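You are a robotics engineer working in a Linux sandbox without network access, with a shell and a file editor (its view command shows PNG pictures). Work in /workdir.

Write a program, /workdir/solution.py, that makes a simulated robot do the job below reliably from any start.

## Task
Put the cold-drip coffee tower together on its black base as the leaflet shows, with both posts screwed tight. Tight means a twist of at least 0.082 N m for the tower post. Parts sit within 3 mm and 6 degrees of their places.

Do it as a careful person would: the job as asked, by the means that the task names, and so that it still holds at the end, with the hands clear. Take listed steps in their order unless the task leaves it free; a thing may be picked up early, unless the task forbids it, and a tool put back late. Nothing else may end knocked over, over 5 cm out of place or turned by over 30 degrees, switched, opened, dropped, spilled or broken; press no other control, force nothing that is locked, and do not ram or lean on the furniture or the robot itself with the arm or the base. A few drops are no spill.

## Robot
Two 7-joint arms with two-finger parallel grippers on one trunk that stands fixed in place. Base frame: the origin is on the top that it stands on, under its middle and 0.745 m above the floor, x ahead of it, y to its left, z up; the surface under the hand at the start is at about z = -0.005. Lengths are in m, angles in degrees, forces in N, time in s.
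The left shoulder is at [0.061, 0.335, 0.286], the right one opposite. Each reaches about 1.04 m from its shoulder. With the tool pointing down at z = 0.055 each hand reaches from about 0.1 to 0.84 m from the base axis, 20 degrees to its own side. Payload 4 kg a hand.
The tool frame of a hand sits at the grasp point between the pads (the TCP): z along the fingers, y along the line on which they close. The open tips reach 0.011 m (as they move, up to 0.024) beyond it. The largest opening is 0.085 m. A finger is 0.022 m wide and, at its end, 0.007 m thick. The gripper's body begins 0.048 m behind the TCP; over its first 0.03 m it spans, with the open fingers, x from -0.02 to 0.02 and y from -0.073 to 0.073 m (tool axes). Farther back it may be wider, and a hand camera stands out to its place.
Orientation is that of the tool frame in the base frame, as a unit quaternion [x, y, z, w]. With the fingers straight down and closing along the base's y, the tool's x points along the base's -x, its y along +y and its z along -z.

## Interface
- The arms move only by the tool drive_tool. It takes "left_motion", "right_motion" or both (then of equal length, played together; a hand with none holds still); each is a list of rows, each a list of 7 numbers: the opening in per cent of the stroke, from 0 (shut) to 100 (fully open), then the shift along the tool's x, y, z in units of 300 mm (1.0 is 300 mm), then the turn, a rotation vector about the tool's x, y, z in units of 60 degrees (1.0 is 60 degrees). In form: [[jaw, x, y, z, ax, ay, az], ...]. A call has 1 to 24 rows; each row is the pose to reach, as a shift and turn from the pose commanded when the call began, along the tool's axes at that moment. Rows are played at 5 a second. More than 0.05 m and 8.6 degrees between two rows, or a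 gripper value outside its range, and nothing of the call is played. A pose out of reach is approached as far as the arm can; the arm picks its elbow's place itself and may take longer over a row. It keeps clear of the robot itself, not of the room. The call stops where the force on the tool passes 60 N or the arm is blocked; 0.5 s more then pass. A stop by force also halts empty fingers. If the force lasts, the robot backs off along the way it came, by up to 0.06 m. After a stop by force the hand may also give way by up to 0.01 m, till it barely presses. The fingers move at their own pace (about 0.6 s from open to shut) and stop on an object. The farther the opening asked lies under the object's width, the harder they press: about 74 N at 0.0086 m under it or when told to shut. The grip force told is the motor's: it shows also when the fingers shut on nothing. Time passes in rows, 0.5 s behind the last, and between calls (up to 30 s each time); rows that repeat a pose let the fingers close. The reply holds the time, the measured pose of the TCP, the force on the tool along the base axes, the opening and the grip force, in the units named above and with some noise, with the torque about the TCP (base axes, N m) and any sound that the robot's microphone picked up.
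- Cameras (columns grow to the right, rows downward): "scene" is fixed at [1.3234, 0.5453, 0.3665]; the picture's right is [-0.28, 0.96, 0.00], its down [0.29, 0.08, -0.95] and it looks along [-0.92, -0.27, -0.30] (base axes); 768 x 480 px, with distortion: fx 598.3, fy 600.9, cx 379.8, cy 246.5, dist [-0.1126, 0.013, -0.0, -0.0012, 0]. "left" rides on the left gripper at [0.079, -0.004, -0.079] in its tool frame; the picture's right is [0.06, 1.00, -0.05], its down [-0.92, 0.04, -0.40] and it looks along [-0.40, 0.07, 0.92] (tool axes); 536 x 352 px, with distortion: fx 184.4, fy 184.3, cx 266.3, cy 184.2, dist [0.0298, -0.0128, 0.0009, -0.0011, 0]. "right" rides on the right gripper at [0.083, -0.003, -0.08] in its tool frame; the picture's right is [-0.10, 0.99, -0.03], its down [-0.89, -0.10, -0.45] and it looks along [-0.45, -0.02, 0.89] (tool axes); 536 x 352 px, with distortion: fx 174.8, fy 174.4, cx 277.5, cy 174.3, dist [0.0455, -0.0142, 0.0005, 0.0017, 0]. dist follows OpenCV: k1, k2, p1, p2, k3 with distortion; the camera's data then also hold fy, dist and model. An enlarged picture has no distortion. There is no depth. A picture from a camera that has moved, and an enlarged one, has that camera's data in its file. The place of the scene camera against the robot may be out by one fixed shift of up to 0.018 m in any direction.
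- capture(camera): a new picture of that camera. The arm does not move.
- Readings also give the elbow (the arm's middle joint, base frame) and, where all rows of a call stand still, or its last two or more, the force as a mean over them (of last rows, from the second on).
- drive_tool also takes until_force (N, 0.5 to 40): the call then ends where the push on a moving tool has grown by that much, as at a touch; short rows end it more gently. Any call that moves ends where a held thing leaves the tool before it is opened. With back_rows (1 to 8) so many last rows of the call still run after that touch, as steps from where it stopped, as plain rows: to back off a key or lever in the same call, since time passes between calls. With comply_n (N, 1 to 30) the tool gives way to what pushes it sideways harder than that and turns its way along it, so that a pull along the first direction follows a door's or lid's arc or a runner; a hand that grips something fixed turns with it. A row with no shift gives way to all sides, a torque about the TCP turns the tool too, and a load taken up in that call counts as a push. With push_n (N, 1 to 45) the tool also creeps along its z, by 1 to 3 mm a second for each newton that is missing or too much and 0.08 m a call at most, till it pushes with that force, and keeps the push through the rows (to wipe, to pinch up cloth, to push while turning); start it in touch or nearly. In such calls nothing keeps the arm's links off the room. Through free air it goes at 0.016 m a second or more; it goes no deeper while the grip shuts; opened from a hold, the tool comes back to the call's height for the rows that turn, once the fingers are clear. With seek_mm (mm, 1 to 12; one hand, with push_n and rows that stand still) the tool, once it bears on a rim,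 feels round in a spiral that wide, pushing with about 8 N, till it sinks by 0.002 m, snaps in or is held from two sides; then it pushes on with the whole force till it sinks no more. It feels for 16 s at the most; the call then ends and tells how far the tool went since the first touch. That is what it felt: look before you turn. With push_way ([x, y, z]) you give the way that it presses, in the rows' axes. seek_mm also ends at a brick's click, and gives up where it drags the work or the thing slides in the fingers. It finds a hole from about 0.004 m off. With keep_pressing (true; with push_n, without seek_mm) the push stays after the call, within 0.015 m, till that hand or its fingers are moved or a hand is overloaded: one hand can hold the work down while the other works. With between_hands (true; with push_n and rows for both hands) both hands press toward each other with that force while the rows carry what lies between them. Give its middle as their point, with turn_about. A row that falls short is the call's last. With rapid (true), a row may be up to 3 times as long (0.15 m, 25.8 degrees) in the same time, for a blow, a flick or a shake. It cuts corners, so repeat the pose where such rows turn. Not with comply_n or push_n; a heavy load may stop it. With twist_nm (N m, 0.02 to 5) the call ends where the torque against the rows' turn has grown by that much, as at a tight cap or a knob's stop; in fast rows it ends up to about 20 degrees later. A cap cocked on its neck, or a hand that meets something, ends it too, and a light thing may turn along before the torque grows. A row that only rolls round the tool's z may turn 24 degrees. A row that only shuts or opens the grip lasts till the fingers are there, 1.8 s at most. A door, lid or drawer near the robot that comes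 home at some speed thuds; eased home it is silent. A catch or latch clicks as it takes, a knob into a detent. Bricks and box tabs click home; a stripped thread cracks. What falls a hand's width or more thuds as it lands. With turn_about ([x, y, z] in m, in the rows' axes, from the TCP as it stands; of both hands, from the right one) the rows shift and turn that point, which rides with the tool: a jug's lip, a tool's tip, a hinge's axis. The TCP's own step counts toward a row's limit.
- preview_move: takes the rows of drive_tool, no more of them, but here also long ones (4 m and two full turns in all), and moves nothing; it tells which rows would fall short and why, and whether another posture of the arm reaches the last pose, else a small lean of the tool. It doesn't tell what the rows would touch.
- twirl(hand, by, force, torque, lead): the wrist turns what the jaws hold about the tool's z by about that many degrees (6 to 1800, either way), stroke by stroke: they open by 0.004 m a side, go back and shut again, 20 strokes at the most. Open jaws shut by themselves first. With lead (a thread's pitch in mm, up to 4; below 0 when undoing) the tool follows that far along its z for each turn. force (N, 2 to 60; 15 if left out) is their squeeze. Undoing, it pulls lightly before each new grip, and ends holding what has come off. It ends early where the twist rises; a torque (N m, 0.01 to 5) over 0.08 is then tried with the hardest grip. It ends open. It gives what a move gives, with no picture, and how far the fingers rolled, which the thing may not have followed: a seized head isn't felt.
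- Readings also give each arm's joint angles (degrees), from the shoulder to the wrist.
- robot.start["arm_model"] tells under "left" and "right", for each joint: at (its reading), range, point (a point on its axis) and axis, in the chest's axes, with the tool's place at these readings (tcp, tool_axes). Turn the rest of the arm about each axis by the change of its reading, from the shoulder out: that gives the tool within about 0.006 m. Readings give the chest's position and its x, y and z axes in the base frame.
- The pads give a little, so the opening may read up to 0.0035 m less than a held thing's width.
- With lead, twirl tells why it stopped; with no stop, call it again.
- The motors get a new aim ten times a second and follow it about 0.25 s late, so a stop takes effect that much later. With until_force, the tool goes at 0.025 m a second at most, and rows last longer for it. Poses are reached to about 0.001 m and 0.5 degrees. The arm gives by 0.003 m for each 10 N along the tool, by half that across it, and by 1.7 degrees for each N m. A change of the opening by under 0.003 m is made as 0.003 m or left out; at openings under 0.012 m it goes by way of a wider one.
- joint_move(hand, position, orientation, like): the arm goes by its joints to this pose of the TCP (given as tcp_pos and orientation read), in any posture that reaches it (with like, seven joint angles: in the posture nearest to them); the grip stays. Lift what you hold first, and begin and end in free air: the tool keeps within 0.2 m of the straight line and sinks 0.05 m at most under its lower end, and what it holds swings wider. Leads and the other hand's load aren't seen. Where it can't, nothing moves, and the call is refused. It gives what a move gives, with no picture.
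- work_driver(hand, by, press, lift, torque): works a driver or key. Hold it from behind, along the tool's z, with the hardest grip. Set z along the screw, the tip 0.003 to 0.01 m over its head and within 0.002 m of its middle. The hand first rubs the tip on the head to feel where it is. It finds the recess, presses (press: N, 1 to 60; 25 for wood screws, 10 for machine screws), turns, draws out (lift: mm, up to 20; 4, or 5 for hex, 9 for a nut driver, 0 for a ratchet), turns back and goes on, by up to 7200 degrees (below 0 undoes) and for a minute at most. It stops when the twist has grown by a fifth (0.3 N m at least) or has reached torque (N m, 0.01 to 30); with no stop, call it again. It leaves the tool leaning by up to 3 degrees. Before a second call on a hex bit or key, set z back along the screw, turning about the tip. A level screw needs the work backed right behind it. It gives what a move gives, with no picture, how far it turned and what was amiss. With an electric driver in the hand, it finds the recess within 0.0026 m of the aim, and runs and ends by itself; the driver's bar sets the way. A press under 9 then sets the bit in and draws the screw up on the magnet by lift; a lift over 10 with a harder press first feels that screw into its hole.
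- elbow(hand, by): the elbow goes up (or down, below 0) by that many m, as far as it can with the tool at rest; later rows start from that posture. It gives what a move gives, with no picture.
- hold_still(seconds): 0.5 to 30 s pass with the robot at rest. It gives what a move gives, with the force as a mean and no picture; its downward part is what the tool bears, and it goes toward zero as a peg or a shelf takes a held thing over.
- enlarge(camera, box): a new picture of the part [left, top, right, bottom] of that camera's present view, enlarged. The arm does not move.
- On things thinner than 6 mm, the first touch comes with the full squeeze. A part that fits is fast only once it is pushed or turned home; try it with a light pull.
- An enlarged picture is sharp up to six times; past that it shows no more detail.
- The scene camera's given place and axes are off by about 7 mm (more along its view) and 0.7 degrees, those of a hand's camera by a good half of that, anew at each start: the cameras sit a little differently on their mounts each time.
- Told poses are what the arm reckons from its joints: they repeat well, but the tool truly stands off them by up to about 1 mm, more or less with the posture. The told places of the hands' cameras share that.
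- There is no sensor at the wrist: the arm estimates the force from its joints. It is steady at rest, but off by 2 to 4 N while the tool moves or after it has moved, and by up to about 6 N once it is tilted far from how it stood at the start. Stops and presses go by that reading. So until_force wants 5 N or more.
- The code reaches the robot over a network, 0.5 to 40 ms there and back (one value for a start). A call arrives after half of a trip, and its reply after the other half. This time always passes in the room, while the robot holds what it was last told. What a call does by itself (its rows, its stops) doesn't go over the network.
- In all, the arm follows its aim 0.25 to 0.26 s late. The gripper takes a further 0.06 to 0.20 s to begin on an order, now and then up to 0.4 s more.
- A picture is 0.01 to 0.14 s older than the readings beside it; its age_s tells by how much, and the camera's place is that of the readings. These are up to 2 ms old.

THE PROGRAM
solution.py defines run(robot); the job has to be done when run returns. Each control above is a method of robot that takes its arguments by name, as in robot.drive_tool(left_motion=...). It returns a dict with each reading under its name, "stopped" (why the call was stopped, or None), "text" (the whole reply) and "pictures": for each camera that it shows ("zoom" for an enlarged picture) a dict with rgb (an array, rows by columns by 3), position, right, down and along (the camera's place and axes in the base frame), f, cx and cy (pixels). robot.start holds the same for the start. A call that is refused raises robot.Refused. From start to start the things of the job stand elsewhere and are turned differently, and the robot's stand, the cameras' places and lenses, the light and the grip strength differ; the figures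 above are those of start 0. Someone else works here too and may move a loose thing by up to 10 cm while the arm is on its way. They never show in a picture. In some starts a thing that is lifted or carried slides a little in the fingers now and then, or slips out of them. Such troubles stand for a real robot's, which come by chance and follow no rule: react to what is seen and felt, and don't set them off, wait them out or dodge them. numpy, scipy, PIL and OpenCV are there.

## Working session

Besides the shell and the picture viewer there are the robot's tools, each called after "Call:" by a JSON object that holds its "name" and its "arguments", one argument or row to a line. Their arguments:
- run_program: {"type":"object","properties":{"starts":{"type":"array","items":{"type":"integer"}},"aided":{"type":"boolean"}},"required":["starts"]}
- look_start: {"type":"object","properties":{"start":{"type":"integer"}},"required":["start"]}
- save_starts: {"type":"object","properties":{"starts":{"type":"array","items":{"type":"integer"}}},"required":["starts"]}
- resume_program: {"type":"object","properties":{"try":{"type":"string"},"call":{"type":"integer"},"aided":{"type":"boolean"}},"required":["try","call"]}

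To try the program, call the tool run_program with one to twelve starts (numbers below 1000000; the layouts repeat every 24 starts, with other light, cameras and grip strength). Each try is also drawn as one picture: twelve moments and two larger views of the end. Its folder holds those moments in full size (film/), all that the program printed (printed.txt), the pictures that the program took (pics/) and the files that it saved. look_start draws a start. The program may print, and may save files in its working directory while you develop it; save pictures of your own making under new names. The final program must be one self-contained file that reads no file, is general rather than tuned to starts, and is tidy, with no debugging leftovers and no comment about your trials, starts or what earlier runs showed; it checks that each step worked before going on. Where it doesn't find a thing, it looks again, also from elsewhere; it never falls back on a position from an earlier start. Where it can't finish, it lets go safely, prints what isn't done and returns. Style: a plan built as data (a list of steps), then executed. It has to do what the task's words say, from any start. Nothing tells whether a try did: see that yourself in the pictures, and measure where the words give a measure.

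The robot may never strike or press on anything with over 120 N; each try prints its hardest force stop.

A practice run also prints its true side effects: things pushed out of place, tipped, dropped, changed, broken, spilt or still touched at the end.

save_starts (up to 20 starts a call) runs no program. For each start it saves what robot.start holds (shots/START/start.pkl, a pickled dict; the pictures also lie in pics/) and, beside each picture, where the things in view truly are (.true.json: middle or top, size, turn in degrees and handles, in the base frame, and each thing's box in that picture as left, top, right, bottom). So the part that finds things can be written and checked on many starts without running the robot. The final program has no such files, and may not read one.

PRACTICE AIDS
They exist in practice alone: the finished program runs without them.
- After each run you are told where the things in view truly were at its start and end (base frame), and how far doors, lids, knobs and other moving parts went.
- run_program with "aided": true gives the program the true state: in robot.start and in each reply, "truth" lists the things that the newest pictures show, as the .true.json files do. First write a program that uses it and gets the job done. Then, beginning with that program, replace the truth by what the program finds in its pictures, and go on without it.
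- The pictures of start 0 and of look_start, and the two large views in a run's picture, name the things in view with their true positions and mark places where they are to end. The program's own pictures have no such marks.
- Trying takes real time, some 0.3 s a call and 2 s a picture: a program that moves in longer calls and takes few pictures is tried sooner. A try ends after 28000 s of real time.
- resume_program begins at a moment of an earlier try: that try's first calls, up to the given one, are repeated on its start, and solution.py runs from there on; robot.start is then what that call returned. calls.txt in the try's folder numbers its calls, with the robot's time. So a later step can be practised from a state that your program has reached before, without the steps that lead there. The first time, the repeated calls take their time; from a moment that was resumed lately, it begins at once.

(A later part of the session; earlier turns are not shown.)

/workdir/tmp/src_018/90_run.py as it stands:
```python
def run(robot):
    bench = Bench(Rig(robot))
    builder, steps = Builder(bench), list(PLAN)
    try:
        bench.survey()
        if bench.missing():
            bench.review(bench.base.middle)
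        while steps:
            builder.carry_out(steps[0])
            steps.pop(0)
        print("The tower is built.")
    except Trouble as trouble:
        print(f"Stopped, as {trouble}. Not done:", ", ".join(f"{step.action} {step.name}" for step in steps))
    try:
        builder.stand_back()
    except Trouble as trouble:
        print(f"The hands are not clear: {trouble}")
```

```bash
cd /workdir && cat src/60_bench*
```

```text
# ------------------------------------------------------------------- bench

# Each hand's survey: the place looked at along and across the base, and the tool's two leans and roll.
SURVEY = {
    "left": [(-0.05, 0.04, 0, 0, 90), (0, 0.02, 0, 0, -90), (0.25, 0.03, -10, -20, -90), (-0.25, 0.03, 0, 15, -90)],
    "right": [(0.28, 0.05, 10, 0, 90), (0.05, 0, 0, 0, 180), (-0.08, 0, 0, 0, 0), (-0.25, 0.06, 30, 5, 90)],
}
CEILING = 0.28


def grid(xs, ys, zs):
    return np.stack(np.meshgrid(xs, ys, zs), -1).reshape(-1, 3)


def best_of(fits):
    return max(fits, key=lambda found: found.score * min(1, found.seen / 0.2))


class Bench:
    """What is known of the bench, and the ways to look at it and to move over it."""

    def __init__(self, rig):
        self.rig, self.floor = rig, CEILING
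        self.fixed, self.loose, self.built = [], [], {}
        self.base, self.mat_colour, self.clutter = None, None, 0.0
        self.chance = np.random.default_rng(0)

    @property
    def mat(self):
        return next(thing for thing in self.fixed if thing.kind == "mat")

    def things(self, but=None):
        return [thing for thing in self.fixed + self.loose + list(self.built.values()) if thing is not but]

    def obstacles(self, but=None):
        """The things, and the room under the built shelves, which no hand reaches from above."""
        return self.things(but) + [Thing("shade", thing.pose @ shift(z=-SHAPES["shade"].top * thing.scale), thing.scale)
                                   for thing in self.built.values() if not thing.shape.round]

    def near(self, thing, but=None):
        """The things that may hide this one."""
        return [other for other in self.things(but or thing) if other.kind not in ("mat", "stick", "leaflet")
                and (other in self.built.values() or norm(other.middle - thing.middle) < 0.15 + other.extent)]

    def way(self, arm, goal):
        """The way to a pose, passing over the loose parts, since any of them may have been moved."""
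        return route(arm, goal, self.things(), self.floor, self.floor + 0.1 if arm.held else CEILING)

    def travel(self, arm, goal):
        legs = self.way(arm, goal)
        if not legs:
            raise Trouble("there is no free way for the arm")
        arm.follow(legs[0])
        arm.raise_elbow()
        arm.follow(legs[1])

    def is_parked(self, arm):
        return norm(arm.tool[:3, 3] - arm.home[:3, 3]) < 0.02

    def park(self, arm):
        """Take an arm home, after the other one if that is in its way."""
        other = self.rig.other(arm)
        if self.is_parked(arm):
            return
        if not self.is_parked(other) and not self.way(arm, arm.home):
            self.travel(other, other.home)
        self.travel(arm, arm.home)
        if abs(arm.joints[2]) > 30:
            arm.swing(arm.home)

    def aim(self, arm, point, distance, wanted):
        """Bring the hand's camera to look at a point, if it can get there."""
        goal = nearest_free(arm, vantages(arm, point, distance), wanted, self.things(), CEILING)
        if goal is not None:
            self.travel(arm, goal)
        return goal is not None

    def area(self, pitch, margin=0.0):
        """Points over the mat and the table round it."""
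        points = grid(np.arange(-0.09, 1.1, pitch), np.arange(-0.79, 0.8, pitch), self.base.pose[2, 3])
        u, v, _ = within(self.base.pose, points).T
        return points[np.maximum(abs(u) - 0.47, abs(v - 0.03) - 0.26) < margin + pitch / 2]

    def holders(self, base):
        return [Thing(kind, base.pose @ shift(*np.multiply(at, base.scale)), base.scale) for kind, *at in HOLDERS]

    def guess_base(self, pictures):
        """The base, roughly, from pictures of cameras that are not yet calibrated."""
        guesses = [Thing("base", shift(z=0.025) @ turn("z", yaw), 0.96 * MM) for yaw in range(0, 180, 6)]
        patches = [(x, y, 0.2) for x in (0.3, 0.7) for y in (-0.2, 0.2)]
        places = search(guesses, grains(pictures, (0.5, 0, 0), 3 * MM), patches, 8 * MM, 12)
        slack = dict(shifts=(6, 6, 6), turns=(0, 0, 3), doubt=5 * MM)
        rough = best_of(fit(place.at(place.pose @ turn("z", flip)), pictures, **slack)
                        for place in places for flip in (0, 180)).thing
        found = best_of(fit(Thing("base", rough.pose @ turn("z", flip), scale * MM), pictures, **slack)
                        for flip in (0, 180) for scale in (0.9, 0.93, 0.96, 0.99, 1.02))
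        mat = fit(self.holders(found.thing)[0], pictures, (3, 3, 3), (0, 0, 1), doubt=5 * MM)
        return found.thing if found.score > 0.4 and mat.score > 0.12 else None

    def find_base(self, pictures):
        table = grid(np.arange(0.1, 0.9, 0.04), np.arange(-0.4, 0.4, 0.04), 0.02)
        self.base = self.guess_base(pictures)
        for arm in self.rig.arms.values():
            if self.base is None and self.aim(arm, (0.45, 0.3 * arm.shoulder[1], 0.02), 0.46, arm.home):
                pictures = pictures + [arm.camera.mosaic(table)]
                self.park(arm)
                self.base = self.guess_base(pictures)
        if self.base is None:
            raise Trouble("the black base is not to be seen")

    def calibrate(self, pictures, things, anchors, doubts):
        """Fit the base and the things, then the cameras to them, with less doubt each round."""
        things = [self.base] + things
        for doubt in doubts:
            fits = [fit(thing, pictures, [1 + doubt] * 3, (0, 0, 0 if thing.shape.round else 0.3 + doubt / 2),
                        others=self.near(thing), doubt=doubt * MM) for thing in things]
            adjust([found for found in fits if found.score > 0.35 or found is fits[0]], anchors)
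            for thing, found in zip(things, fits):
                thing.pose, thing.scale = found.thing.pose, fits[0].thing.scale

    def line_up(self, picture):
        """Shift a fixed camera across its view until it has the base in its place."""
        frame = pose(picture.pose[:3, :3], self.base.middle)
        starts = grid(np.arange(-32, 33, 8), np.arange(-32, 33, 8), 0) * MM @ frame[:3, :3].T
        found = best_of(fit(Group([self.base], shift(*start)), [picture], (3, 3, 6), (0.3, 0.3, 0.5), frame, starts=4)
                        for start in starts)
        note("line up", found.score, np.round(step_between(frame, found.thing.pose @ frame) / ([MM] * 3 + [DEG] * 3), 2))
        picture.camera.fix = inv(picture.told) @ inv(found.thing.pose) @ picture.pose

    def follow_tower(self, pictures, hiding=()):
        """Measure the base anew, for it is loose; what is built goes with it."""
        others = self.near(self.base) + list(hiding)
        for spread in (0, 8, 25, 60):
            steps = self.chance.normal(size=(2 * spread + 1, 6)) * spread * (MM, MM, 0, 0, 0, DEG / 2)
            found = best_of(fit(self.base.at(nudged(self.base.pose, step)), pictures, (off, off, 0), (0, 0, 0.7 * off),
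                                None, others, 0.7 * MM, 20, 600) for step in steps for off in (1, 5))
            note("  tower", found.score, found.seen, np.round(step_between(self.base.pose, found.thing.pose) / ([MM] * 3 + [DEG] * 3), 2))
            if found.quality > 0.68:
                moved = found.thing.pose @ inv(self.base.pose)
                for thing in [self.base, *self.built.values()]:
                    thing.pose = moved @ thing.pose
                return
        raise Trouble("the base is not where it was")

    def anchor(self, picture):
        """The fit of a hand's open fingers in a picture of its own camera."""
        pads = Thing("pads", picture.told @ inv(picture.camera.mount) @ shift(y=0.28 * MM), MM)
        picture.blockers = picture.blockers[:0]
        starts = grid((-3, 0, 3), (-2, 2), (-3, 0, 3)) * MM
        found = best_of(fit(pads.at(pads.pose @ shift(*start)), [picture], (2, 2, 2), (0.3, 0.3, 0.3),
                            doubt=0.02 * MM, starts=20) for start in starts)
        return [found._replace(thing=pads)] if found.score > 0.72 else []

    def overview(self):
        room = grid(np.arange(0.1, 0.85, 0.04), np.arange(-0.42, 0.47, 0.04), (0, 0.12, 0.25))
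        return self.rig.cameras["scene"].mosaic(room)

    def tour(self, arm, stray):
        """Pictures of the whole bench from one hand, from places that stray from the usual ones."""
        for view in SURVEY[arm.name]:
            u, v, side, ahead, roll = view + stray * self.chance.normal(size=5) * (0.04, 0.04, 10, 10, 20)
            wanted = self.base.pose @ turn("x", side) @ turn("y", ahead) @ turn("z", roll) @ turn("x", 180)
            if self.aim(arm, apply(self.base.pose, np.array([[u, v, 0]]))[0], 0.44, wanted):
                yield arm.camera.mosaic(self.area(0.02, 0.1 + 0.1 * stray))

    def survey(self):
        """Look over the whole bench with all cameras."""
        rig, fingers = self.rig, []
        first = [arm.camera.first_picture() for arm in rig.arms.values()]
        for arm in rig.arms.values():
            arm.drive(shift(z=max(0, CEILING + 0.08 - arm.tool[2, 3])) @ arm.tool)
        for arm in rig.arms.values():
            arm.swing(arm.home)
        pictures = [self.overview()]
        self.find_base(first + pictures)
        for arm in rig.arms.values():
            for picture in self.tour(arm, 0):
                if pictures[-1].camera is not arm.camera:
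                    fingers.append(arm.camera.close_up(apply(arm.tool, SHAPES["pads"].points * MM)))
                pictures.append(picture)
            self.park(arm)
        self.study(pictures, fingers)

    def review(self, stray, hints):
        """Look over the bench again and find what has moved; hints are parts where they may well be."""
        pictures = [self.overview()]
        for arm in self.rig.arms.values():
            arm.opening = STROKE
            pictures += self.tour(arm, stray)
            self.park(arm)
        self.take_stock(pictures, hints)

    def take_stock(self, pictures, hints):
        self.follow_tower(pictures)
        known = [self.refined(thing, pictures, thing) for thing in self.loose]
        for step in reversed(PLAN):
            if step.name in self.built and step.kind != "post" and self.is_on_top(self.built[step.name]):
                found = self.seated(self.built[step.name], pictures, 0.3 * MM)
                if found.seen > 0.8 and (found.quality < 0.55 or not self.sits(found.thing, step)):
                    note("DISPLACED", step.name, found.quality, found.seen)
                    hints = hints + [self.built.pop(step.name)]
        self.loose = []
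        self.accept(known, 0.8)
        self.locate(pictures, hints, known + [self.refined(hint, pictures) for hint in hints])

    def is_on_top(self, part):
        """Whether nothing is built over the part."""
        return not any(other.middle[2] > part.middle[2] and norm((other.middle - part.middle)[:2]) < part.extent
                       for other in self.built.values() if other.kind != "post")

    def seat(self, step):
        """The part as the plan wants it."""
        base = self.base
        return Thing(step.kind, base.pose @ shift(*np.multiply((step.x, step.y, step.z), base.scale)), base.scale)

    def seated(self, part, pictures, doubt):
        """The fit of a part that is built in: where it was put, unless it clearly is askew."""
        lean, twist = min(1, 50 / part.shape.extent), 0 if part.shape.round else 0.5
        snug, askew = (fit(part, pictures, (k, k, k), (k * lean, k * lean, twist), part.pose, self.near(part),
                           doubt, 10 * k, 900) for k in (1, 4))
        note("  sits", part.kind, snug.score, askew.score, snug.seen, *[np.round(step_between(part.pose, f.thing.pose) / ([MM] * 3 + [DEG] * 3), 1) for f in (snug, askew)])
        return askew if askew.score > snug.score + 0.08 else snug

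    def sits(self, thing, step):
        """Whether the thing is the step's part, on its seat."""
        seat = self.seat(step)
        off = thing.middle - seat.middle
        ends = 0 if thing.shape.round else abs(thing.pose[:3, 0] @ seat.pose[:3, 1]) * thing.extent
        return thing.kind == step.kind and max(norm(off[:2]), off[2], -off[2] / 2, ends) < 2.8 * MM \
            and angle(thing.axis, UP) < 5

    def study(self, pictures, fingers):
        """Calibrate the cameras and find everything in the survey's pictures."""
        anchors = [found for picture in fingers for found in self.anchor(picture)]
        adjust([], anchors)
        self.calibrate([picture for picture in pictures if picture.camera.arm], [], anchors, (5, 2.5))
        for picture in pictures:
            if not picture.camera.arm:
                self.line_up(picture)
        self.calibrate(pictures, [], anchors, [2.5])
        anchors = [found for picture in fingers for found in self.anchor(picture)]
        for doubt in (2, 1.2, 0.7):
            self.calibrate(pictures, self.holders(self.base)[:5], anchors, [doubt])
        self.fixed = [self.base] + self.holders(self.base)
        self.floor = self.base.point(0, 0, TABLE_Z)[2]
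        self.mat_colour = colour(fit(self.mat, pictures, (1, 1, 1), (0, 0, 0)))
        self.fixed.append(self.find_leaflet(pictures))
        self.locate(pictures, [], [])
        self.calibrate(pictures, self.holders(self.base)[:5] + self.loose, anchors, (0.5, 0.3))
        self.fixed[1:-1] = self.holders(self.base)
        self.loose = [self.settled(thing) for thing in self.loose]
        if not self.missing():
            self.clutter = bustle(self.unexplained(pictures), self.area(0.01, np.inf), [])

    def level(self, z):
        """A pose at x = y = 0, turned like the base and z of its millimetres over it."""
        return pose(self.base.pose[:3, :3], (0, 0, self.base.point(0, 0, z)[2]))

    def find_leaflet(self, pictures):
        scale, foot = self.base.scale, self.base.point(0, -210, 0)
        guesses = [Thing("leaflet", self.level(TABLE_Z) @ turn("z", yaw) @ turn("x", -60) @ shift(y=-150 * scale), scale)
                   for yaw in range(-20, 21, 2)]
        edges = grains(pictures, foot, 2.5 * MM)
        places = search(guesses, edges, [(*foot[:2], 0.13)], 5 * MM, 2)
        return best_of(fit(place, pictures, (4, 4, 1), (1, 0, 1), frame=pose(self.base.pose[:3, :3], place.middle))
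                       for place in places).thing

    def guesses(self, kind, tilts, levels):
        """The part at x = y = 0, tilted to all sides and with its lowest point on each level."""
        shape, things = SHAPES[kind], []
        for tilt, z in itertools.product(tilts, levels):
            count = int(np.clip(0.8 * shape.extent * (np.sin(tilt * DEG) if shape.round else 1), 1, 90))
            for yaw in np.arange(0, 360 if tilt else 180, 360 / count):
                thing = Thing(kind, self.level(z) @ turn("z", yaw) @ turn("x", tilt), self.base.scale)
                things.append(thing.at(shift(*-thing.middle[:2], thing.pose[2, 3] - thing.skin()[:, 2].min()) @ thing.pose))
        return things

    def rating(self, found):
        """About 1 for a true find, by its outline, its colour and whether it rests on something."""
        if found.seen < 0.25:
            return 0.0
        thing, tint = found.thing, colour(found) - self.mat_colour
        off = np.abs(np.array([tint.mean(), tint[0] - tint[1]]) - LOOKS[thing.kind]) / (0.35, 0.15)
        odd = min(np.maximum(off - 1, 0).sum(), 4) * (0.1 if thing.axis[2] > 0.9 else 0.04)
        points = thing.skin(300)
        on_mat = (np.abs(within(self.mat.pose, points)[:, :2]) < (self.mat.shape.stretch - 3) * thing.scale).all(1)
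        gaps = [max(0, other.distance(points).min()) for other in self.things()
                if norm(other.middle - thing.middle) < other.extent + thing.extent]
        gap = min([(points[:, 2] - self.floor - on_mat * self.mat.shape.top * thing.scale).min()] + gaps)
        return (found.quality - odd - np.clip(40 * abs(gap) - 0.1, 0, 0.4) - 0.1 / (1 + 2 * found.seen)
                + 0.03 * (thing.axis[2] - 1))

    def overlaps(self, thing, depth):
        """Whether the thing would stand deeper than that in a known one, or round it."""
        for other in self.things():
            if other.kind not in ("mat", "stick") and norm(other.middle - thing.middle) < other.extent + thing.extent:
                inside = min(other.distance(thing.skin()).min(), thing.distance(other.skin()).min()) < -depth
                apart = norm(other.middle - thing.middle) / thing.scale
                if inside or (other in self.loose and apart < max(other.shape.girth, thing.shape.girth) + 4):
                    return True
        return Lump(np.vstack(COLUMNS)).distance(thing.middle[None])[0] < 0

    def refined(self, thing, pictures, but=None):
        """Fit a rough guess again and again while that helps."""
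        found, others = Fit(thing, 0.0, 0.0, []), self.near(thing, but)
        lean = min(5, 150 / thing.shape.extent)
        turns = (lean, lean, 0 if thing.shape.round else 2)
        for _ in range(3):
            frame = pose(found.thing.pose[:3, :3], found.thing.middle)
            again = fit(found.thing, pictures, (2.5, 2.5, 2.5), turns, frame, others, starts=6, most=150)
            gain, found = again.score - found.score, best_of([again, found])
            if gain < 0.03 or found.score < 0.27:
                break
        return found

    def likeliest(self, found):
        """The best of a fit and its look-alikes: turned end for end and, if it lies, slid along its axis."""
        pictures = [t.picture for t in found.traces]
        slides = (0, -14, 14, -28, 28) if abs(found.thing.axis[2]) < 0.8 else (0,)
        alike = [thing.at(thing.pose @ shift(z=slide * thing.scale))
                 for slide in slides for thing in (found.thing, found.thing.flipped())]
        fits = [found] + [self.refined(thing, pictures) for thing in alike[1:]]
        note("   alike", np.array([self.rating(f) for f in fits]))
        return max(fits, key=self.rating)

    def settled(self, thing):
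        """The thing set plumb, if it is so within what the cameras can tell."""
        if thing.kind in TWO_SIDED and thing.axis[2] < 0:
            thing = thing.flipped()
        if angle(thing.axis, UP) > 90 / thing.shape.extent:
            return thing
        plumb = thing.at(aligned(thing.pose, UP))
        return plumb.at(shift(*thing.middle - plumb.middle) @ plumb.pose)

    def missing(self):
        """How many parts of each kind are neither built in nor known to lie about."""
        return (Counter(step.kind for step in PLAN if step.action == "put")
                - Counter(thing.kind for thing in [*self.loose, *self.built.values()]))

    def accept(self, fits, least):
        """Take the best fits of missing parts for true, down to that rating."""
        for found in sorted(fits, key=self.rating, reverse=True):
            if found.thing.kind in self.missing() and self.rating(found) > least - 0.1 \
                    and not self.overlaps(found.thing, 6 * MM):
                found = self.likeliest(found)
                if self.rating(found) > least and not self.overlaps(found.thing, 3 * MM):
                    self.loose.append(self.settled(found.thing))
                    note("found", found.thing.kind, self.rating(found), np.round(found.thing.middle / MM), angle(found.thing.axis, UP))

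    def unexplained(self, pictures):
        screens = [thing for thing in self.fixed + self.loose if thing.shape.round or thing.kind == "leaflet"]
        return grains(pictures, self.base.middle, 2 * MM, self.things(), screens)

    def clues(self, edges):
        """Places (x, y, levels) where something unknown seems to lie, the likeliest first."""
        points = self.area(0.01, np.inf)
        thick = bustle(edges, points, [thing for thing in self.built.values() if thing.middle[2] > self.floor + 0.06])
        thick = (thick - 0.8 * self.clutter) / (1 + (self.mat.distance(points) / 0.2) ** 2)
        while thick.max() > 0:
            point = points[thick.argmax()]
            note("   clue", np.round(point[:2] / MM), 100 * thick.max())
            thick[norm(points - point) < 45 * MM] = 0
            yield *point[:2], [TABLE_Z, MAT_Z, MAT_Z + 10, 0]

    def candidates(self, kind, edges, tilts, levels, patches, count):
        """Fits of the part at its best few places."""
        pitch = (4 if SHAPES[kind].extent < 70 else 6) * MM
        places = search(self.guesses(kind, tilts, levels), edges, patches, pitch, 25)
        places = [place for place in places if not self.overlaps(place, 7 * MM)][:count]
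        return [self.refined(place, list(edges)) for place in places]

    def locate(self, pictures, hints, fits):
        """Look for the missing parts: standing anywhere, then lying or at any tilt where there are clues."""
        patches = [(x, y, 0.07) for x, y, _ in self.area(0.14)]
        for _ in range(2):
            edges = self.missing() and self.unexplained(pictures)
            for kind, count in self.missing().items():
                levels = [MAT_Z, TABLE_Z if SHAPES[kind].round else MAT_Z + 12]
                fits = fits + self.candidates(kind, edges, [0], levels, patches, 3 + 2 * count)
            self.accept(fits, 0.8)
        seats = [(*hint.middle[:2], within(self.base.pose, hint.pose[:3, 3])[2] / hint.scale + np.arange(0, 45, 7))
                 for hint in hints]
        for count, any_tilt in ((4, False), (4, False), (5, True), (16, False)):
            edges = self.missing() and self.unexplained(pictures)
            for x, y, levels in edges and [*itertools.islice(self.clues(edges), count), *seats]:
                for kind in self.missing():
                    shape = SHAPES[kind]
                    tilts = range(0, 181, 12) if any_tilt else [0, 12, 90, *shape.rests()]
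                    fits = fits + self.candidates(kind, edges, set(tilts), levels, [(x, y, 0.02 + 0.4 * MM * shape.extent)], 5)
                self.accept(fits, 0.75)
        self.accept(fits, 0.58)
```

```bash
cd /workdir && cat src/70_grasps.py src/80_build.py src/90_run.py
```

```text
# ------------------------------------------------------------------ grasps

# Where a part may be gripped: half its width there, the height at which the pads
# hold it, the lowest that they reach, and how much worse that is than the best grip.
GRIPS = {
    "post": [(6.6, 211, 193, 0), (9.5, 96, 78, 2)],
    "cork pad": [(28.9, 10.5, 5.8, 0)],
    "tamper": [(13.9, 43, 32, 0)],
    "carafe": [(26.9, 58, 47, 0)],
    "funnel": [(27.9, 15.5, 10, 0)],
    "dark shelf": [(28, 4, -2, 0), (28, 5.5, 1.8, 0.5)],
    "cup": [(27, 56, 45, 0)],
    "basket": [(28, 47.5, 42, 0)],
    "spreader": [(26.9, 14.5, 10, 0)],
    "pale shelf": [(28, 4, -4, 0), (28, 5.5, 1.8, 1)],
    "valve": [(20.8, 43, 34, 0)],
    "knob": [(10.9, 13, 5, 0)],
    "flask": [(28, 73, 62, 0)],
    "lid": [(9.8, 23.5, 17.5, 0)],
}
TILTS = [0] + [way * tilt for tilt in (7, 15, 23, 31, 39, 46, 53, 61, 69, 78) for way in (1, -1)]
REACH_IN, LET_GO = (13 * MM, 7 * MM), 8 * MM

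Grasp = namedtuple("Grasp", "pose width tilt cost")
Choice = namedtuple("Choice", "thing arm grasp spin opening seat cost")


def bite(width, tilt, drop):
    """The tool, tilted about y, with the origin between its pads and their lowest corner so far under it."""
    sine, cosine = abs(np.sin(tilt * DEG)) + 1e-9, np.cos(tilt * DEG)
    from_side = min(11 * MM, drop / (2 * sine))
    from_tip = min(18 * MM, (drop - from_side * sine) / cosine)
    return turn("y", 180 + tilt) @ shift(np.sign(tilt) * (11 * MM - from_side), 0, from_tip - finger_tip(width))


def grasps(thing):
    """Poses of the tool in the part's frame, the best first; one that has toppled may be taken by any wall."""
    shape, scale, options = thing.shape, thing.scale, []
    offsets = [0] if shape.round else [0, -10, 10, -15, 15, -20, 20, -30, 30, -42, 42]
    for (half, hold, low, cost), tilt, offset in itertools.product(GRIPS[thing.kind], TILTS, offsets):
        tool = shift(offset * scale, 0, hold * scale) @ bite(2 * half * scale, tilt, (hold - low) * scale)
        options.append(Grasp(tool, 2 * half * scale, tilt, cost + abs(tilt) / 25 + abs(offset) / 50))
    lean = angle(thing.axis, UP)
    walls = shape.walls() if shape.round and lean > 30 else []
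    for (half, hold), way, tilt, drop in itertools.product(walls, (lean, -lean), range(-60, 61, 12), (8, 4)):
        tool = shift(z=hold * scale) @ turn("y", way) @ bite(2 * half * scale, tilt, drop * MM)
        cost = 6 - drop / 4 + abs(tilt) / 50 + abs(hold - shape.middle[2]) / 25 + (shape.girth - half) / 10
        options.append(Grasp(tool, 2 * half * scale, way + tilt, cost))
    return sorted(options, key=lambda grasp: grasp.cost)


def spins(thing):
    """The turns about its axis that leave a part as it is."""
    return turn("z", np.arange(0, 360, 10 if thing.shape.round else 180))


def strain(arm, tools, widths, rise, obstacles, floor):
    """How awkward it is to work at each tool pose and to rise from it; infinite where it cannot be done."""
    costs, slant = np.full(len(tools), np.inf), np.abs(tools[:, 2, 1])
    able = (slant < 0.55) & (tools[:, 2, 2] < 0)
    if able.any():
        joints, _, spare = arm.posture(tools)
        spare = np.minimum(spare, arm.posture(shift(z=rise) @ tools)[2])
        able &= spare > 0
    if able.any():
        other = arm.rig.other(arm)
        fingers = clearance(carried(tools[able], np.vstack([finger_spheres(w) for w in widths])),
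                            obstacles + [Lump(spheres) for spheres in COLUMNS], floor)
        body = clearance(arm.spheres(tools[able], max(widths))[:, len(finger_spheres(0)):],
                         obstacles + trunk_lumps(other, other.posture(other.home)[1]), floor)
        cost = (3 * np.exp(-fingers / (2.5 * MM)) + 6 * np.exp(-body / (7 * MM)) + 3 * np.exp(-spare[able] / 8)
                + 8 * slant[able] + np.abs(joints[able, 6]) / 400 + np.abs(joints[able, 4]) / 150)
        costs[able] = np.where((fingers > 0.5 * MM) & (body > 1.5 * MM), cost, np.inf)
    return costs


def easiest_seat(bench, arm, thing, grasp, seats, rise, most):
    """The least awkward seat for this grasp, and its cost; seats are sets of poses with their costs."""
    best = None
    for poses, cost in seats:
        if cost < most:
            costs = cost + strain(arm, poses @ grasp.pose, (grasp.width, grasp.width + LET_GO), rise,
                                  bench.obstacles(thing), bench.floor)
            if costs.min() < most:
                best, most = poses[costs.argmin()], costs.min()
    return best, most


def choose(bench, thing, seats, rise, whim, most_tilt=np.inf):
    """The least awkward arm and grasp that take the part to one of the seats; whim varies the choice."""
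    obstacles, turns = bench.obstacles(thing), spins(thing)
    best = Choice(thing, None, None, None, None, None, np.inf)
    dislike = {arm: 0.3 * bench.is_parked(arm) + whim * bench.chance.random() for arm in bench.rig.arms.values()}
    for grasp, arm in itertools.product(grasps(thing), dislike):
        cost = grasp.cost + dislike[arm] + whim * bench.chance.random()
        if cost > best.cost or abs(grasp.tilt) > most_tilt:
            continue
        hand = np.vstack([finger_spheres(grasp.width + MM), body_spheres(grasp.width, arm.camera.mount)])
        if clearance(carried(thing.pose @ grasp.pose, hand), [thing], -1) < 0:
            continue
        picks = np.array([strain(arm, thing.pose @ turns @ grasp.pose, (grasp.width, grasp.width + gap), 0.06,
                                 obstacles, bench.floor) + 1.5 * k for k, gap in enumerate(REACH_IN)])
        picks += whim * bench.chance.random(len(turns)) / 2
        cost += picks.min()
        if cost < best.cost:
            gap, spin = np.unravel_index(picks.argmin(), picks.shape)
            seat, more = easiest_seat(bench, arm, thing, grasp, seats, rise, best.cost - cost)
            if seat is not None:
                best = Choice(thing, arm, grasp, turns[spin], grasp.width + REACH_IN[gap], seat, cost + more)
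    return best


# ---------------------------------------------------------------- building

TOUCH, SQUEEZE = 6.0, 7 * MM
TORQUE, PITCH, HOLD_DOWN = 0.15, 1.25, 15.0
ATTEMPTS = 8
# Where a part that has caught on a rim is tried next, in millimetres.
TRIES = [(0, 0), (0, 0), (0.5, 0), (-0.5, 0), (0, 0.5), (0, -0.5), (0.8, 0.8), (-0.8, -0.8), (0.8, -0.8), (-0.8, 0.8)]


class Builder:
    """Carries out the steps of the plan."""

    def __init__(self, bench):
        self.bench, self.rig = bench, bench.rig
        self.done, self.attempt = [], 0

    def sight(self, arm, thing):
        """Measure a part from the hand that is about to take it."""
        picture = arm.camera.close_up(thing.skin())
        lean = 0.1 if angle(thing.axis, UP) < 0.3 else 1.5
        found = fit(thing, [picture], (2, 2, 0.5), (lean, lean, 0 if thing.shape.round else 1),
                    others=self.bench.near(thing), doubt=0.05 * MM)
        note("  sight", found.score, found.seen, self.bench.rating(found), np.round((found.thing.middle - thing.middle) / MM, 1))
        if found.quality < 0.62:
            raise Trouble("it is not where it was")
        thing.pose = found.thing.pose

    def over(self, arm, tool, thing, gap=18 * MM):
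        """The tool's pose raised along its pads until the fingers clear the thing."""
        way = UP - tool[2, 1] * tool[:3, 1]
        tips = carried(tool, finger_spheres(arm.opening))[:, 2].min()
        return shift(*way / way[2] * max(0, thing.bounds[1][2] + gap - tips)) @ tool

    def reach(self, arm, thing, hold, opening):
        """Bring the open fingers round a part; hold is the tool's pose in its frame."""
        self.bench.park(self.rig.other(arm))
        arm.opening = opening
        self.bench.travel(arm, self.over(arm, thing.pose @ hold, thing))
        self.sight(arm, thing)
        arm.drive(self.over(arm, thing.pose @ hold, thing, 10 * MM))
        arm.ease(thing.pose @ hold)
        self.sight(arm, thing)
        arm.settle(thing.pose @ hold, (0, 0, 0), 0.4 * MM, 0.5)

    def pick(self, choice):
        thing, arm, width = choice.thing, choice.arm, choice.grasp.width
        thing.pose = thing.pose @ choice.spin
        self.reach(arm, thing, choice.grasp.pose, choice.opening)
        arm.grip(max(0, width - SQUEEZE))
        note("  grip", arm.width / MM, width / MM)
        if not -3.5 * MM < arm.width - width < 2.5 * MM:
            arm.grip(choice.opening)
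            raise Trouble("the fingers have not closed on it")
        self.bench.loose.remove(thing)
        arm.held = thing.at(inv(arm.tool) @ thing.pose)
        arm.lift(55 * MM)

    def views(self, arm, step, part, height):
        """Pictures of a part at its seat, each set right by the guides at that height over it.

        Also returns the drift: how the hand's camera sees the guides moved.
        """
        bench, seat = self.bench, self.bench.seat(step)
        rim = shift(z=height) @ seat.pose
        low = part.shape.skin[:150, 2]
        points = np.vstack([part.skin()[low < 120], seat.at(rim).skin()[low < 20]])
        nearest = [bench.built.get(name, bench.base) for name in step.guides]
        tower = [thing for thing in [bench.base, *bench.built.values()] if thing is not part]
        drifts = {}
        for camera in (arm.camera, self.rig.cameras["scene"]):
            if camera.arm:
                slack = (1.5, 1.5, 0.8), (0.1, 0.1, 0.3), rim
            else:
                slack = (1.5, 1.5, 0), (0, 0, 0), pose(camera.pose[:3, :3], rim[:3, 3])
            for guides, margin in ((nearest, 14 * MM), (tower, 50 * MM)):
                picture = camera.close_up(points, margin)
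                others = [other for other in bench.near(part) + [part] if other not in guides]
                found = fit(Group(guides), [picture], *slack, others, 0.05 * MM, most=900)
                note("  anchor", camera.name, len(guides), found.score, found.seen, np.round(step_between(rim, found.thing.pose @ rim) / ([MM] * 3 + [DEG] * 3), 2))
                if found.score > 0.36 and found.seen > 0.025:
                    picture.nudge = inv(picture.pose) @ inv(found.thing.pose) @ picture.pose
                    drifts[picture] = found.thing.pose
                    break
            if not drifts:
                raise Trouble("its seat is not to be seen")
        return list(drifts), next(iter(drifts.values()))

    def weigh_up(self, arm, pictures, tool):
        """Measure how the part lies in the fingers; tool is the hand's pose as the pictures have it."""
        load = arm.held.at(tool @ arm.held.pose)
        lean, twist = min(1, 50 / load.shape.extent), 0 if load.shape.round else 0.4
        frame = aligned(tool @ shift(z=finger_tip(arm.width) - 8 * MM), -load.axis)
        slides = shift(z=-np.arange(0, min(load.shape.top / 3, 35), 6) * MM)
        firm, *slid = (fit(load.at(slide @ load.pose), pictures, (0.8 * k, 0.7, 0.6 * k), (0.3, lean * k, twist), frame,
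                           self.bench.near(load), 0.05 * MM, 10 * k, 900)
                       for k, slide in [(1, slides[0])] + [(5, slide) for slide in slides])
        found = best_of(slid) if best_of(slid).score > firm.score + 0.04 else firm
        held = found.thing.at(inv(tool) @ found.thing.pose)
        note("  held", firm.score, best_of(slid).score, found.seen, np.round(step_between(arm.held.pose, held.pose) / ([MM] * 3 + [DEG] * 3), 2))
        if found.quality < 0.55:
            raise Trouble("it is not in the fingers as it was")
        arm.held = held

    def measure(self, arm, step, rim):
        """Measure the held part against its seat; returns the seat as this arm has to aim for it."""
        pictures, drift = self.views(arm, step, arm.load, rim)
        self.weigh_up(arm, pictures, inv(drift) @ arm.tool)
        seat = self.bench.seat(step).pose
        guide = self.bench.built.get(step.guides[0])
        if guide and guide.kind != "post":
            off = (guide.middle - seat[:3, 3])[:2]
            seat = shift(*unit(off) * max(0, norm(off) - 0.25 * MM)) @ seat
        return drift @ seat

    def tool_for(self, arm, seat, height):
        """The pose, turned the least from the present one, that holds the part so high over the seat."""
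        load = arm.load.pose
        if arm.held.shape.round:
            lean = max(angle(load[:3, 2], seat[:3, 2]), 1e-6)
            axes = aligned(load, seat[:3, 2] + (load[:3, 2] - seat[:3, 2]) * min(1, 0.4 / lean))
        else:
            axes = seat @ turn("z", 0 if load[:3, 0] @ seat[:3, 0] > 0 else 180)
        return pose(axes[:3, :3], seat[:3, 3] + height * UP) @ inv(arm.held.pose)

    def lower(self, arm, seat, height, stride=1.1 * MM, force=TOUCH):
        """Go down until the part is at that height over the seat or touches; returns by how much it is short."""
        stopped = arm.drive(shift(z=seat[2, 3] + height - arm.load.pose[2, 3]) @ arm.tool, stride, until_force=force)
        note("  lower", height / MM, np.round((arm.load.pose[:3, 3] - seat[:3, 3]) / MM, 2), bool(stopped), arm.force)
        return arm.load.pose[2, 3] - seat[2, 3] - height

    def pass_rim(self, arm, step, seat, rim, goal):
        """Get the part past a rim and down to a height, lifting and measuring it again wherever it catches."""
        for x, y in np.multiply(TRIES, MM):
            target = self.tool_for(arm, seat, rim + 2.5 * MM) @ shift(x, y)
            arm.settle(target, arm.held.pose[:3, 3], 0.15 * MM, 1 if arm.held.shape.round else 0.12)
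            if rim - goal < 12 * MM:
                short = self.lower(arm, seat, goal - 2 * MM) - 2 * MM
            elif (short := self.lower(arm, seat, rim - 7 * MM)) < 3.5 * MM:
                self.lower(arm, seat, goal + 3 * MM, 3.3 * MM, 10)
                short = self.lower(arm, seat, goal - 2 * MM) - 2 * MM
            if short < 2.2 * MM:
                return seat
            arm.lift(seat[2, 3] + rim + 5 * MM - arm.load.pose[2, 3])
            seat = self.measure(arm, step, rim)
        raise Trouble("it catches on its way down")

    def watch_base(self, arm):
        cameras = (arm.camera, self.rig.cameras["scene"])
        self.bench.follow_tower([camera.close_up(self.bench.base.skin(), 25 * MM) for camera in cameras],
                                [arm.load] if arm.held else [])

    def place(self, step, choice):
        bench, arm, seat = self.bench, choice.arm, self.bench.seat(step).pose
        rims, short = np.multiply(step.rims, arm.held.scale), choice.seat[2, 3] - seat[2, 3]
        near = rims[0] + 18 * MM
        top = max(thing.bounds[1][2] for thing in [bench.base, *bench.built.values()]) - seat[2, 3]
        clear = near + 20 * MM if step.kind == "post" else max(near, top + 12 * MM)
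        aside = shift(y=0 if arm.held.extent < 0.07 else arm.held.shape.girth * arm.held.scale + 10 * MM)
        bench.travel(arm, shift(z=clear - short) @ choice.seat @ choice.grasp.pose @ aside)
        self.watch_base(arm)
        if clear > near + 10 * MM:
            self.weigh_up(arm, [arm.camera.close_up(arm.load.skin())], arm.tool)
            target = self.tool_for(arm, bench.seat(step).pose, near)
            gap = clearance(arm.spheres(shift(z=short - near) @ target), bench.things(), bench.floor)
            note("  gap", gap / MM)
            if gap < -0.5 * MM:
                raise Trouble("the hand would touch the tower")
            arm.ease(shift(z=clear - near) @ target @ aside)
            arm.ease(target @ aside)
        seat = self.measure(arm, step, rims[0])
        for rim, goal in zip(rims, [*rims[1:] + 6 * MM, short]):
            seat = self.pass_rim(arm, step, seat, rim, goal)
        arm.held = None
        bench.built[step.name] = bench.seat(step)
        try:
            arm.grip(choice.grasp.width + LET_GO)
            self.inspect(arm, step)
        except Trouble:
            bench.loose.append(bench.built.pop(step.name))
            raise

    def inspect(self, arm, step):
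        """Draw the hand back and see how the part sits."""
        part = self.bench.built[step.name]
        arm.drive(self.over(arm, arm.tool, part), 10 * MM)
        self.watch_base(arm)
        found = self.bench.seated(part, self.views(arm, step, part, 0)[0], 0.1 * MM)
        if found.quality < 0.55 or not self.bench.sits(found.thing, step):
            raise Trouble("it does not sit as it should")
        if step.kind != "post":
            part.pose = shift(*(found.thing.middle - part.middle)[:2]) @ part.pose

    def free_places(self, thing):
        """Sets of poses, with their costs, in which a part can be left: standing, about to fall upright, or lying."""
        bench, mat, shape = self.bench, self.bench.mat, thing.shape
        spots = apply(mat.pose, grid(np.arange(-360, 361, 40), np.arange(-120, 121, 40), mat.shape.top) * mat.scale)
        others = [other for other in bench.things(thing) if other is not mat]
        lying = min(shape.rests(), key=lambda tilt: abs(tilt - 90))
        leans = [0] if not shape.round else [0, lying] if lying < 120 else [0, 30, 50, 65, 76]
        headings, places = turn("z", np.arange(0, 360, 10)), []
        if thing.kind == "valve":
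            leans = [lying]
            places = [(shift(z=(stand.shape.top - 21) * stand.scale) @ stand.pose @ headings, 0)
                      for stand in bench.fixed if stand.kind == "stand" and POSTS[1] in bench.built]
        for lean in leans:
            radius = (thing.extent if lean else shape.radius * thing.scale) + 15 * MM
            gaps = clearance(np.c_[spots + 10 * MM * UP, np.full(len(spots), radius)][:, None], others, -1)
            costs = 5 * norm(spots - bench.base.middle) + (FAR - gaps) / (10 * MM) + lean / 8
            tilted = [thing.at(turn("y", way)) for way in {lean, -lean}]
            poses = np.concatenate([headings @ shift(*-part.middle[:2], -part.skin(None)[:, 2].min()) @ part.pose
                                    for part in tilted])
            places += [(shift(*spots[k]) @ poses, costs[k]) for k in np.argsort(costs)[:8] if gaps[k] > -10 * MM]
        return places

    def set_down(self, arm):
        """Leave what the hand holds on a free place."""
        bench = self.bench
        with contextlib.suppress(Trouble):
            self.weigh_up(arm, [arm.camera.close_up(arm.load.skin())], arm.tool)
        grasp = Grasp(inv(arm.held.pose), arm.width, 0, 0)
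        place, _ = easiest_seat(bench, arm, arm.held, grasp, self.free_places(arm.held), 0.06, np.inf)
        if place is None:
            raise Trouble("there is no place to put it down")
        note("  set down", np.round(place[:3, 3] / MM), angle(place[:3, 2], UP))
        bench.travel(arm, shift(z=40 * MM) @ place @ grasp.pose)
        if self.lower(arm, place, 3 * MM, 3.3 * MM) < 2 * MM:
            self.lower(arm, place, -15 * MM)
        self.let_go(arm)

    def let_go(self, arm):
        part, arm.held = arm.load, None
        self.bench.loose.append(self.bench.settled(part))
        arm.grip(arm.width + LET_GO)
        arm.drive(self.over(arm, arm.tool, part), 10 * MM)

    def best_choice(self, things, seats_for, rise):
        choices = (choose(self.bench, thing, seats_for(thing), rise, 1.5 * max(0, self.attempt - 1)) for thing in things)
        return min((choice for choice in choices if choice.arm), key=lambda choice: choice.cost, default=None)

    def move_aside(self, things):
        """Take one of the things to a free place; returns whether there is a way to."""
        choice = self.best_choice(things, self.free_places, 0.06)
        if choice:
            note(choice.thing.kind, "aside", choice.arm.name, choice.grasp.tilt, choice.cost)
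            self.pick(choice)
            self.set_down(choice.arm)
            if angle(self.bench.loose[-1].axis, UP) > 10:
                self.look_again()
        return bool(choice)

    def put(self, step):
        """Bring a part to its seat; where no one grasp serves, first move it or its neighbour aside."""
        bench = self.bench
        for _ in range(4):
            seat, parts = bench.seat(step), [thing for thing in bench.loose if thing.kind == step.kind]
            if not parts:
                raise Trouble("it is not to be seen")
            for part in parts:
                if bench.sits(part, step):
                    note(step.name, "is there")
                    bench.loose.remove(part)
                    bench.built[step.name] = seat
                    return
            seats = [(shift(z=short * MM) @ seat.pose @ spins(seat), short / 8) for short in step.short]
            choice = self.best_choice(parts, lambda thing: seats, step.rims[0] * seat.scale + 0.03)
            if choice:
                note(step.name, choice.arm.name, choice.grasp.tilt, choice.grasp.pose[0, 3] / MM, choice.cost)
                self.pick(choice)
                self.place(step, choice)
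                return
            neighbours = [thing for thing in bench.loose
                          if thing not in parts and thing.distance(parts[0].skin()).min() < 20 * MM]
            if not (self.move_aside(parts) or self.move_aside(neighbours)):
                break
        raise Trouble("there is no way to take it")

    def hold_down(self, arm):
        """Press the base down with shut fingers, clear of the other hand as it turns."""
        bench, other = self.bench, self.rig.other(arm)
        wrist = other.tool[:3, 3] - HAND * other.tool[:3, 2]
        swept = np.vstack([chain(other.tool[:3, 3] + 0.04 * UP, wrist, 0.09, 6), chain(wrist, other.elbow, 0.12, 5),
                           np.r_[other.tool[:3, 3] + 0.13 * UP, 0.14]])
        axes = np.array([turn("z", heading) @ turn("y", 180 + tilt)
                         for heading in range(0, 360, 20) for tilt in (-50, -35, -20, 20, 35, 50)])
        tips = carried(axes, finger_spheres(0))
        lowest = tips[np.arange(len(axes)), tips[..., 2].argmin(1)]
        spots = apply(bench.base.pose, grid((-80, -15, 15, 50, 80), (-55, 5, 55), 0) * bench.base.scale)
        levers = norm((spots - other.tool[:3, 3])[:, :2])
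        tools = pose(axes[:, :3, :3], spots[:, None] - lowest[:, :3] + (lowest[:, 3:] + 4 * MM) * UP).reshape(-1, 4, 4)
        costs = strain(arm, tools, [0], 0.1, bench.things() + [Lump(swept)], bench.floor)
        costs += np.repeat(0.25 / levers, len(axes))
        note("  hold down", arm.name, costs.min(), np.round(within(bench.base.pose, tools[costs.argmin(), :3, 3]) / MM), angle(tools[costs.argmin(), :3, 2], -UP))
        if costs.min() == np.inf:
            raise Trouble("the other hand cannot hold the base")
        arm.grip(0)
        bench.travel(arm, shift(z=40 * MM) @ tools[costs.argmin()])
        arm.ease(tools[costs.argmin()])
        arm.follow([arm.aim] * 8, push_n=HOLD_DOWN, push_way=(-arm.tool[2, :3]).tolist(), keep_pressing=True)

    def tighten(self, step):
        """Screw a post down until it takes the torque again without turning on."""
        bench = self.bench
        post = bench.built[step.name]
        choice = choose(bench, post, [(post.pose @ spins(post), 0)], 0.06, 2 * self.attempt, 0)
        if not choice.arm:
            raise Trouble("no hand can reach it from above")
        arm, helper = choice.arm, self.rig.other(choice.arm)
        note("tighten", arm.name)
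        self.reach(arm, post, choice.spin @ choice.grasp.pose, choice.opening)
        self.hold_down(helper)
        for _ in range(7):
            rolled, reached = arm.twirl(by=900, force=20, torque=TORQUE, lead=PITCH)
            if reached and rolled < 75:
                break
        else:
            raise Trouble("it does not come tight")
        post.pose = bench.seat(step).pose
        helper.lift(30 * MM)
        arm.grip(choice.opening)
        self.inspect(arm, step)
        bench.park(helper)

    def stand_back(self):
        """Put down what the hands hold, straight below if there is no better place, and draw them clear."""
        for arm in sorted(self.rig.arms.values(), key=lambda arm: arm.held is None):
            if arm.held:
                with contextlib.suppress(Trouble):
                    self.set_down(arm)
            if arm.held:
                arm.drive(shift(z=self.bench.floor - arm.load.bounds[0][2]) @ arm.tool, 3.3 * MM, until_force=TOUCH)
                self.let_go(arm)
            if arm.width > arm.opening + 2 * MM:
                arm.grip(arm.width + LET_GO)
            self.bench.park(arm)

    def look_again(self):
        """Stand back and see how things are; a part that is off its seat has to be put there again."""
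        self.stand_back()
        self.bench.review(1 + min(self.attempt, 4) / 3, [self.bench.seat(step) for step in self.undone()[:1]])
        self.done = [step for step in self.done if step.name in self.bench.built]

    def undone(self):
        return [step for step in PLAN if step not in self.done]

    def build(self):
        """Do the steps in their order, looking again after each trouble and after the last one."""
        troubles, unsure = Counter(), bool(self.bench.missing())
        while self.undone() or unsure:
            task = "look over the bench"
            try:
                if unsure:
                    self.look_again()
                    unsure = False
                    continue
                step = self.undone()[0]
                task = f"{step.action} the {step.name}"
                self.attempt = troubles[task]
                self.carry_out(step)
                unsure = not self.undone()
            except Trouble as trouble:
                print(f"Could not {task}: {trouble}.")
                note("TROUBLE", task, trouble)
                troubles[task] += 1
                unsure = True
                if troubles[task] == ATTEMPTS:
                    raise

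    def carry_out(self, step):
        getattr(self, step.action)(step)
        self.done.append(step)


def run(robot):
    bench = Bench(Rig(robot))
    builder = Builder(bench)
    try:
        bench.survey()
        builder.build()
        print("The tower is built.")
    except Trouble as trouble:
        undone = [f"{step.action} the {step.name}" for step in builder.undone()] or ["the last check"]
        print(f"Stopped, as {trouble}. Not done: {', '.join(undone)}.")
    try:
        builder.stand_back()
    except Trouble as trouble:
        print(f"The hands are not clear: {trouble}.")
```

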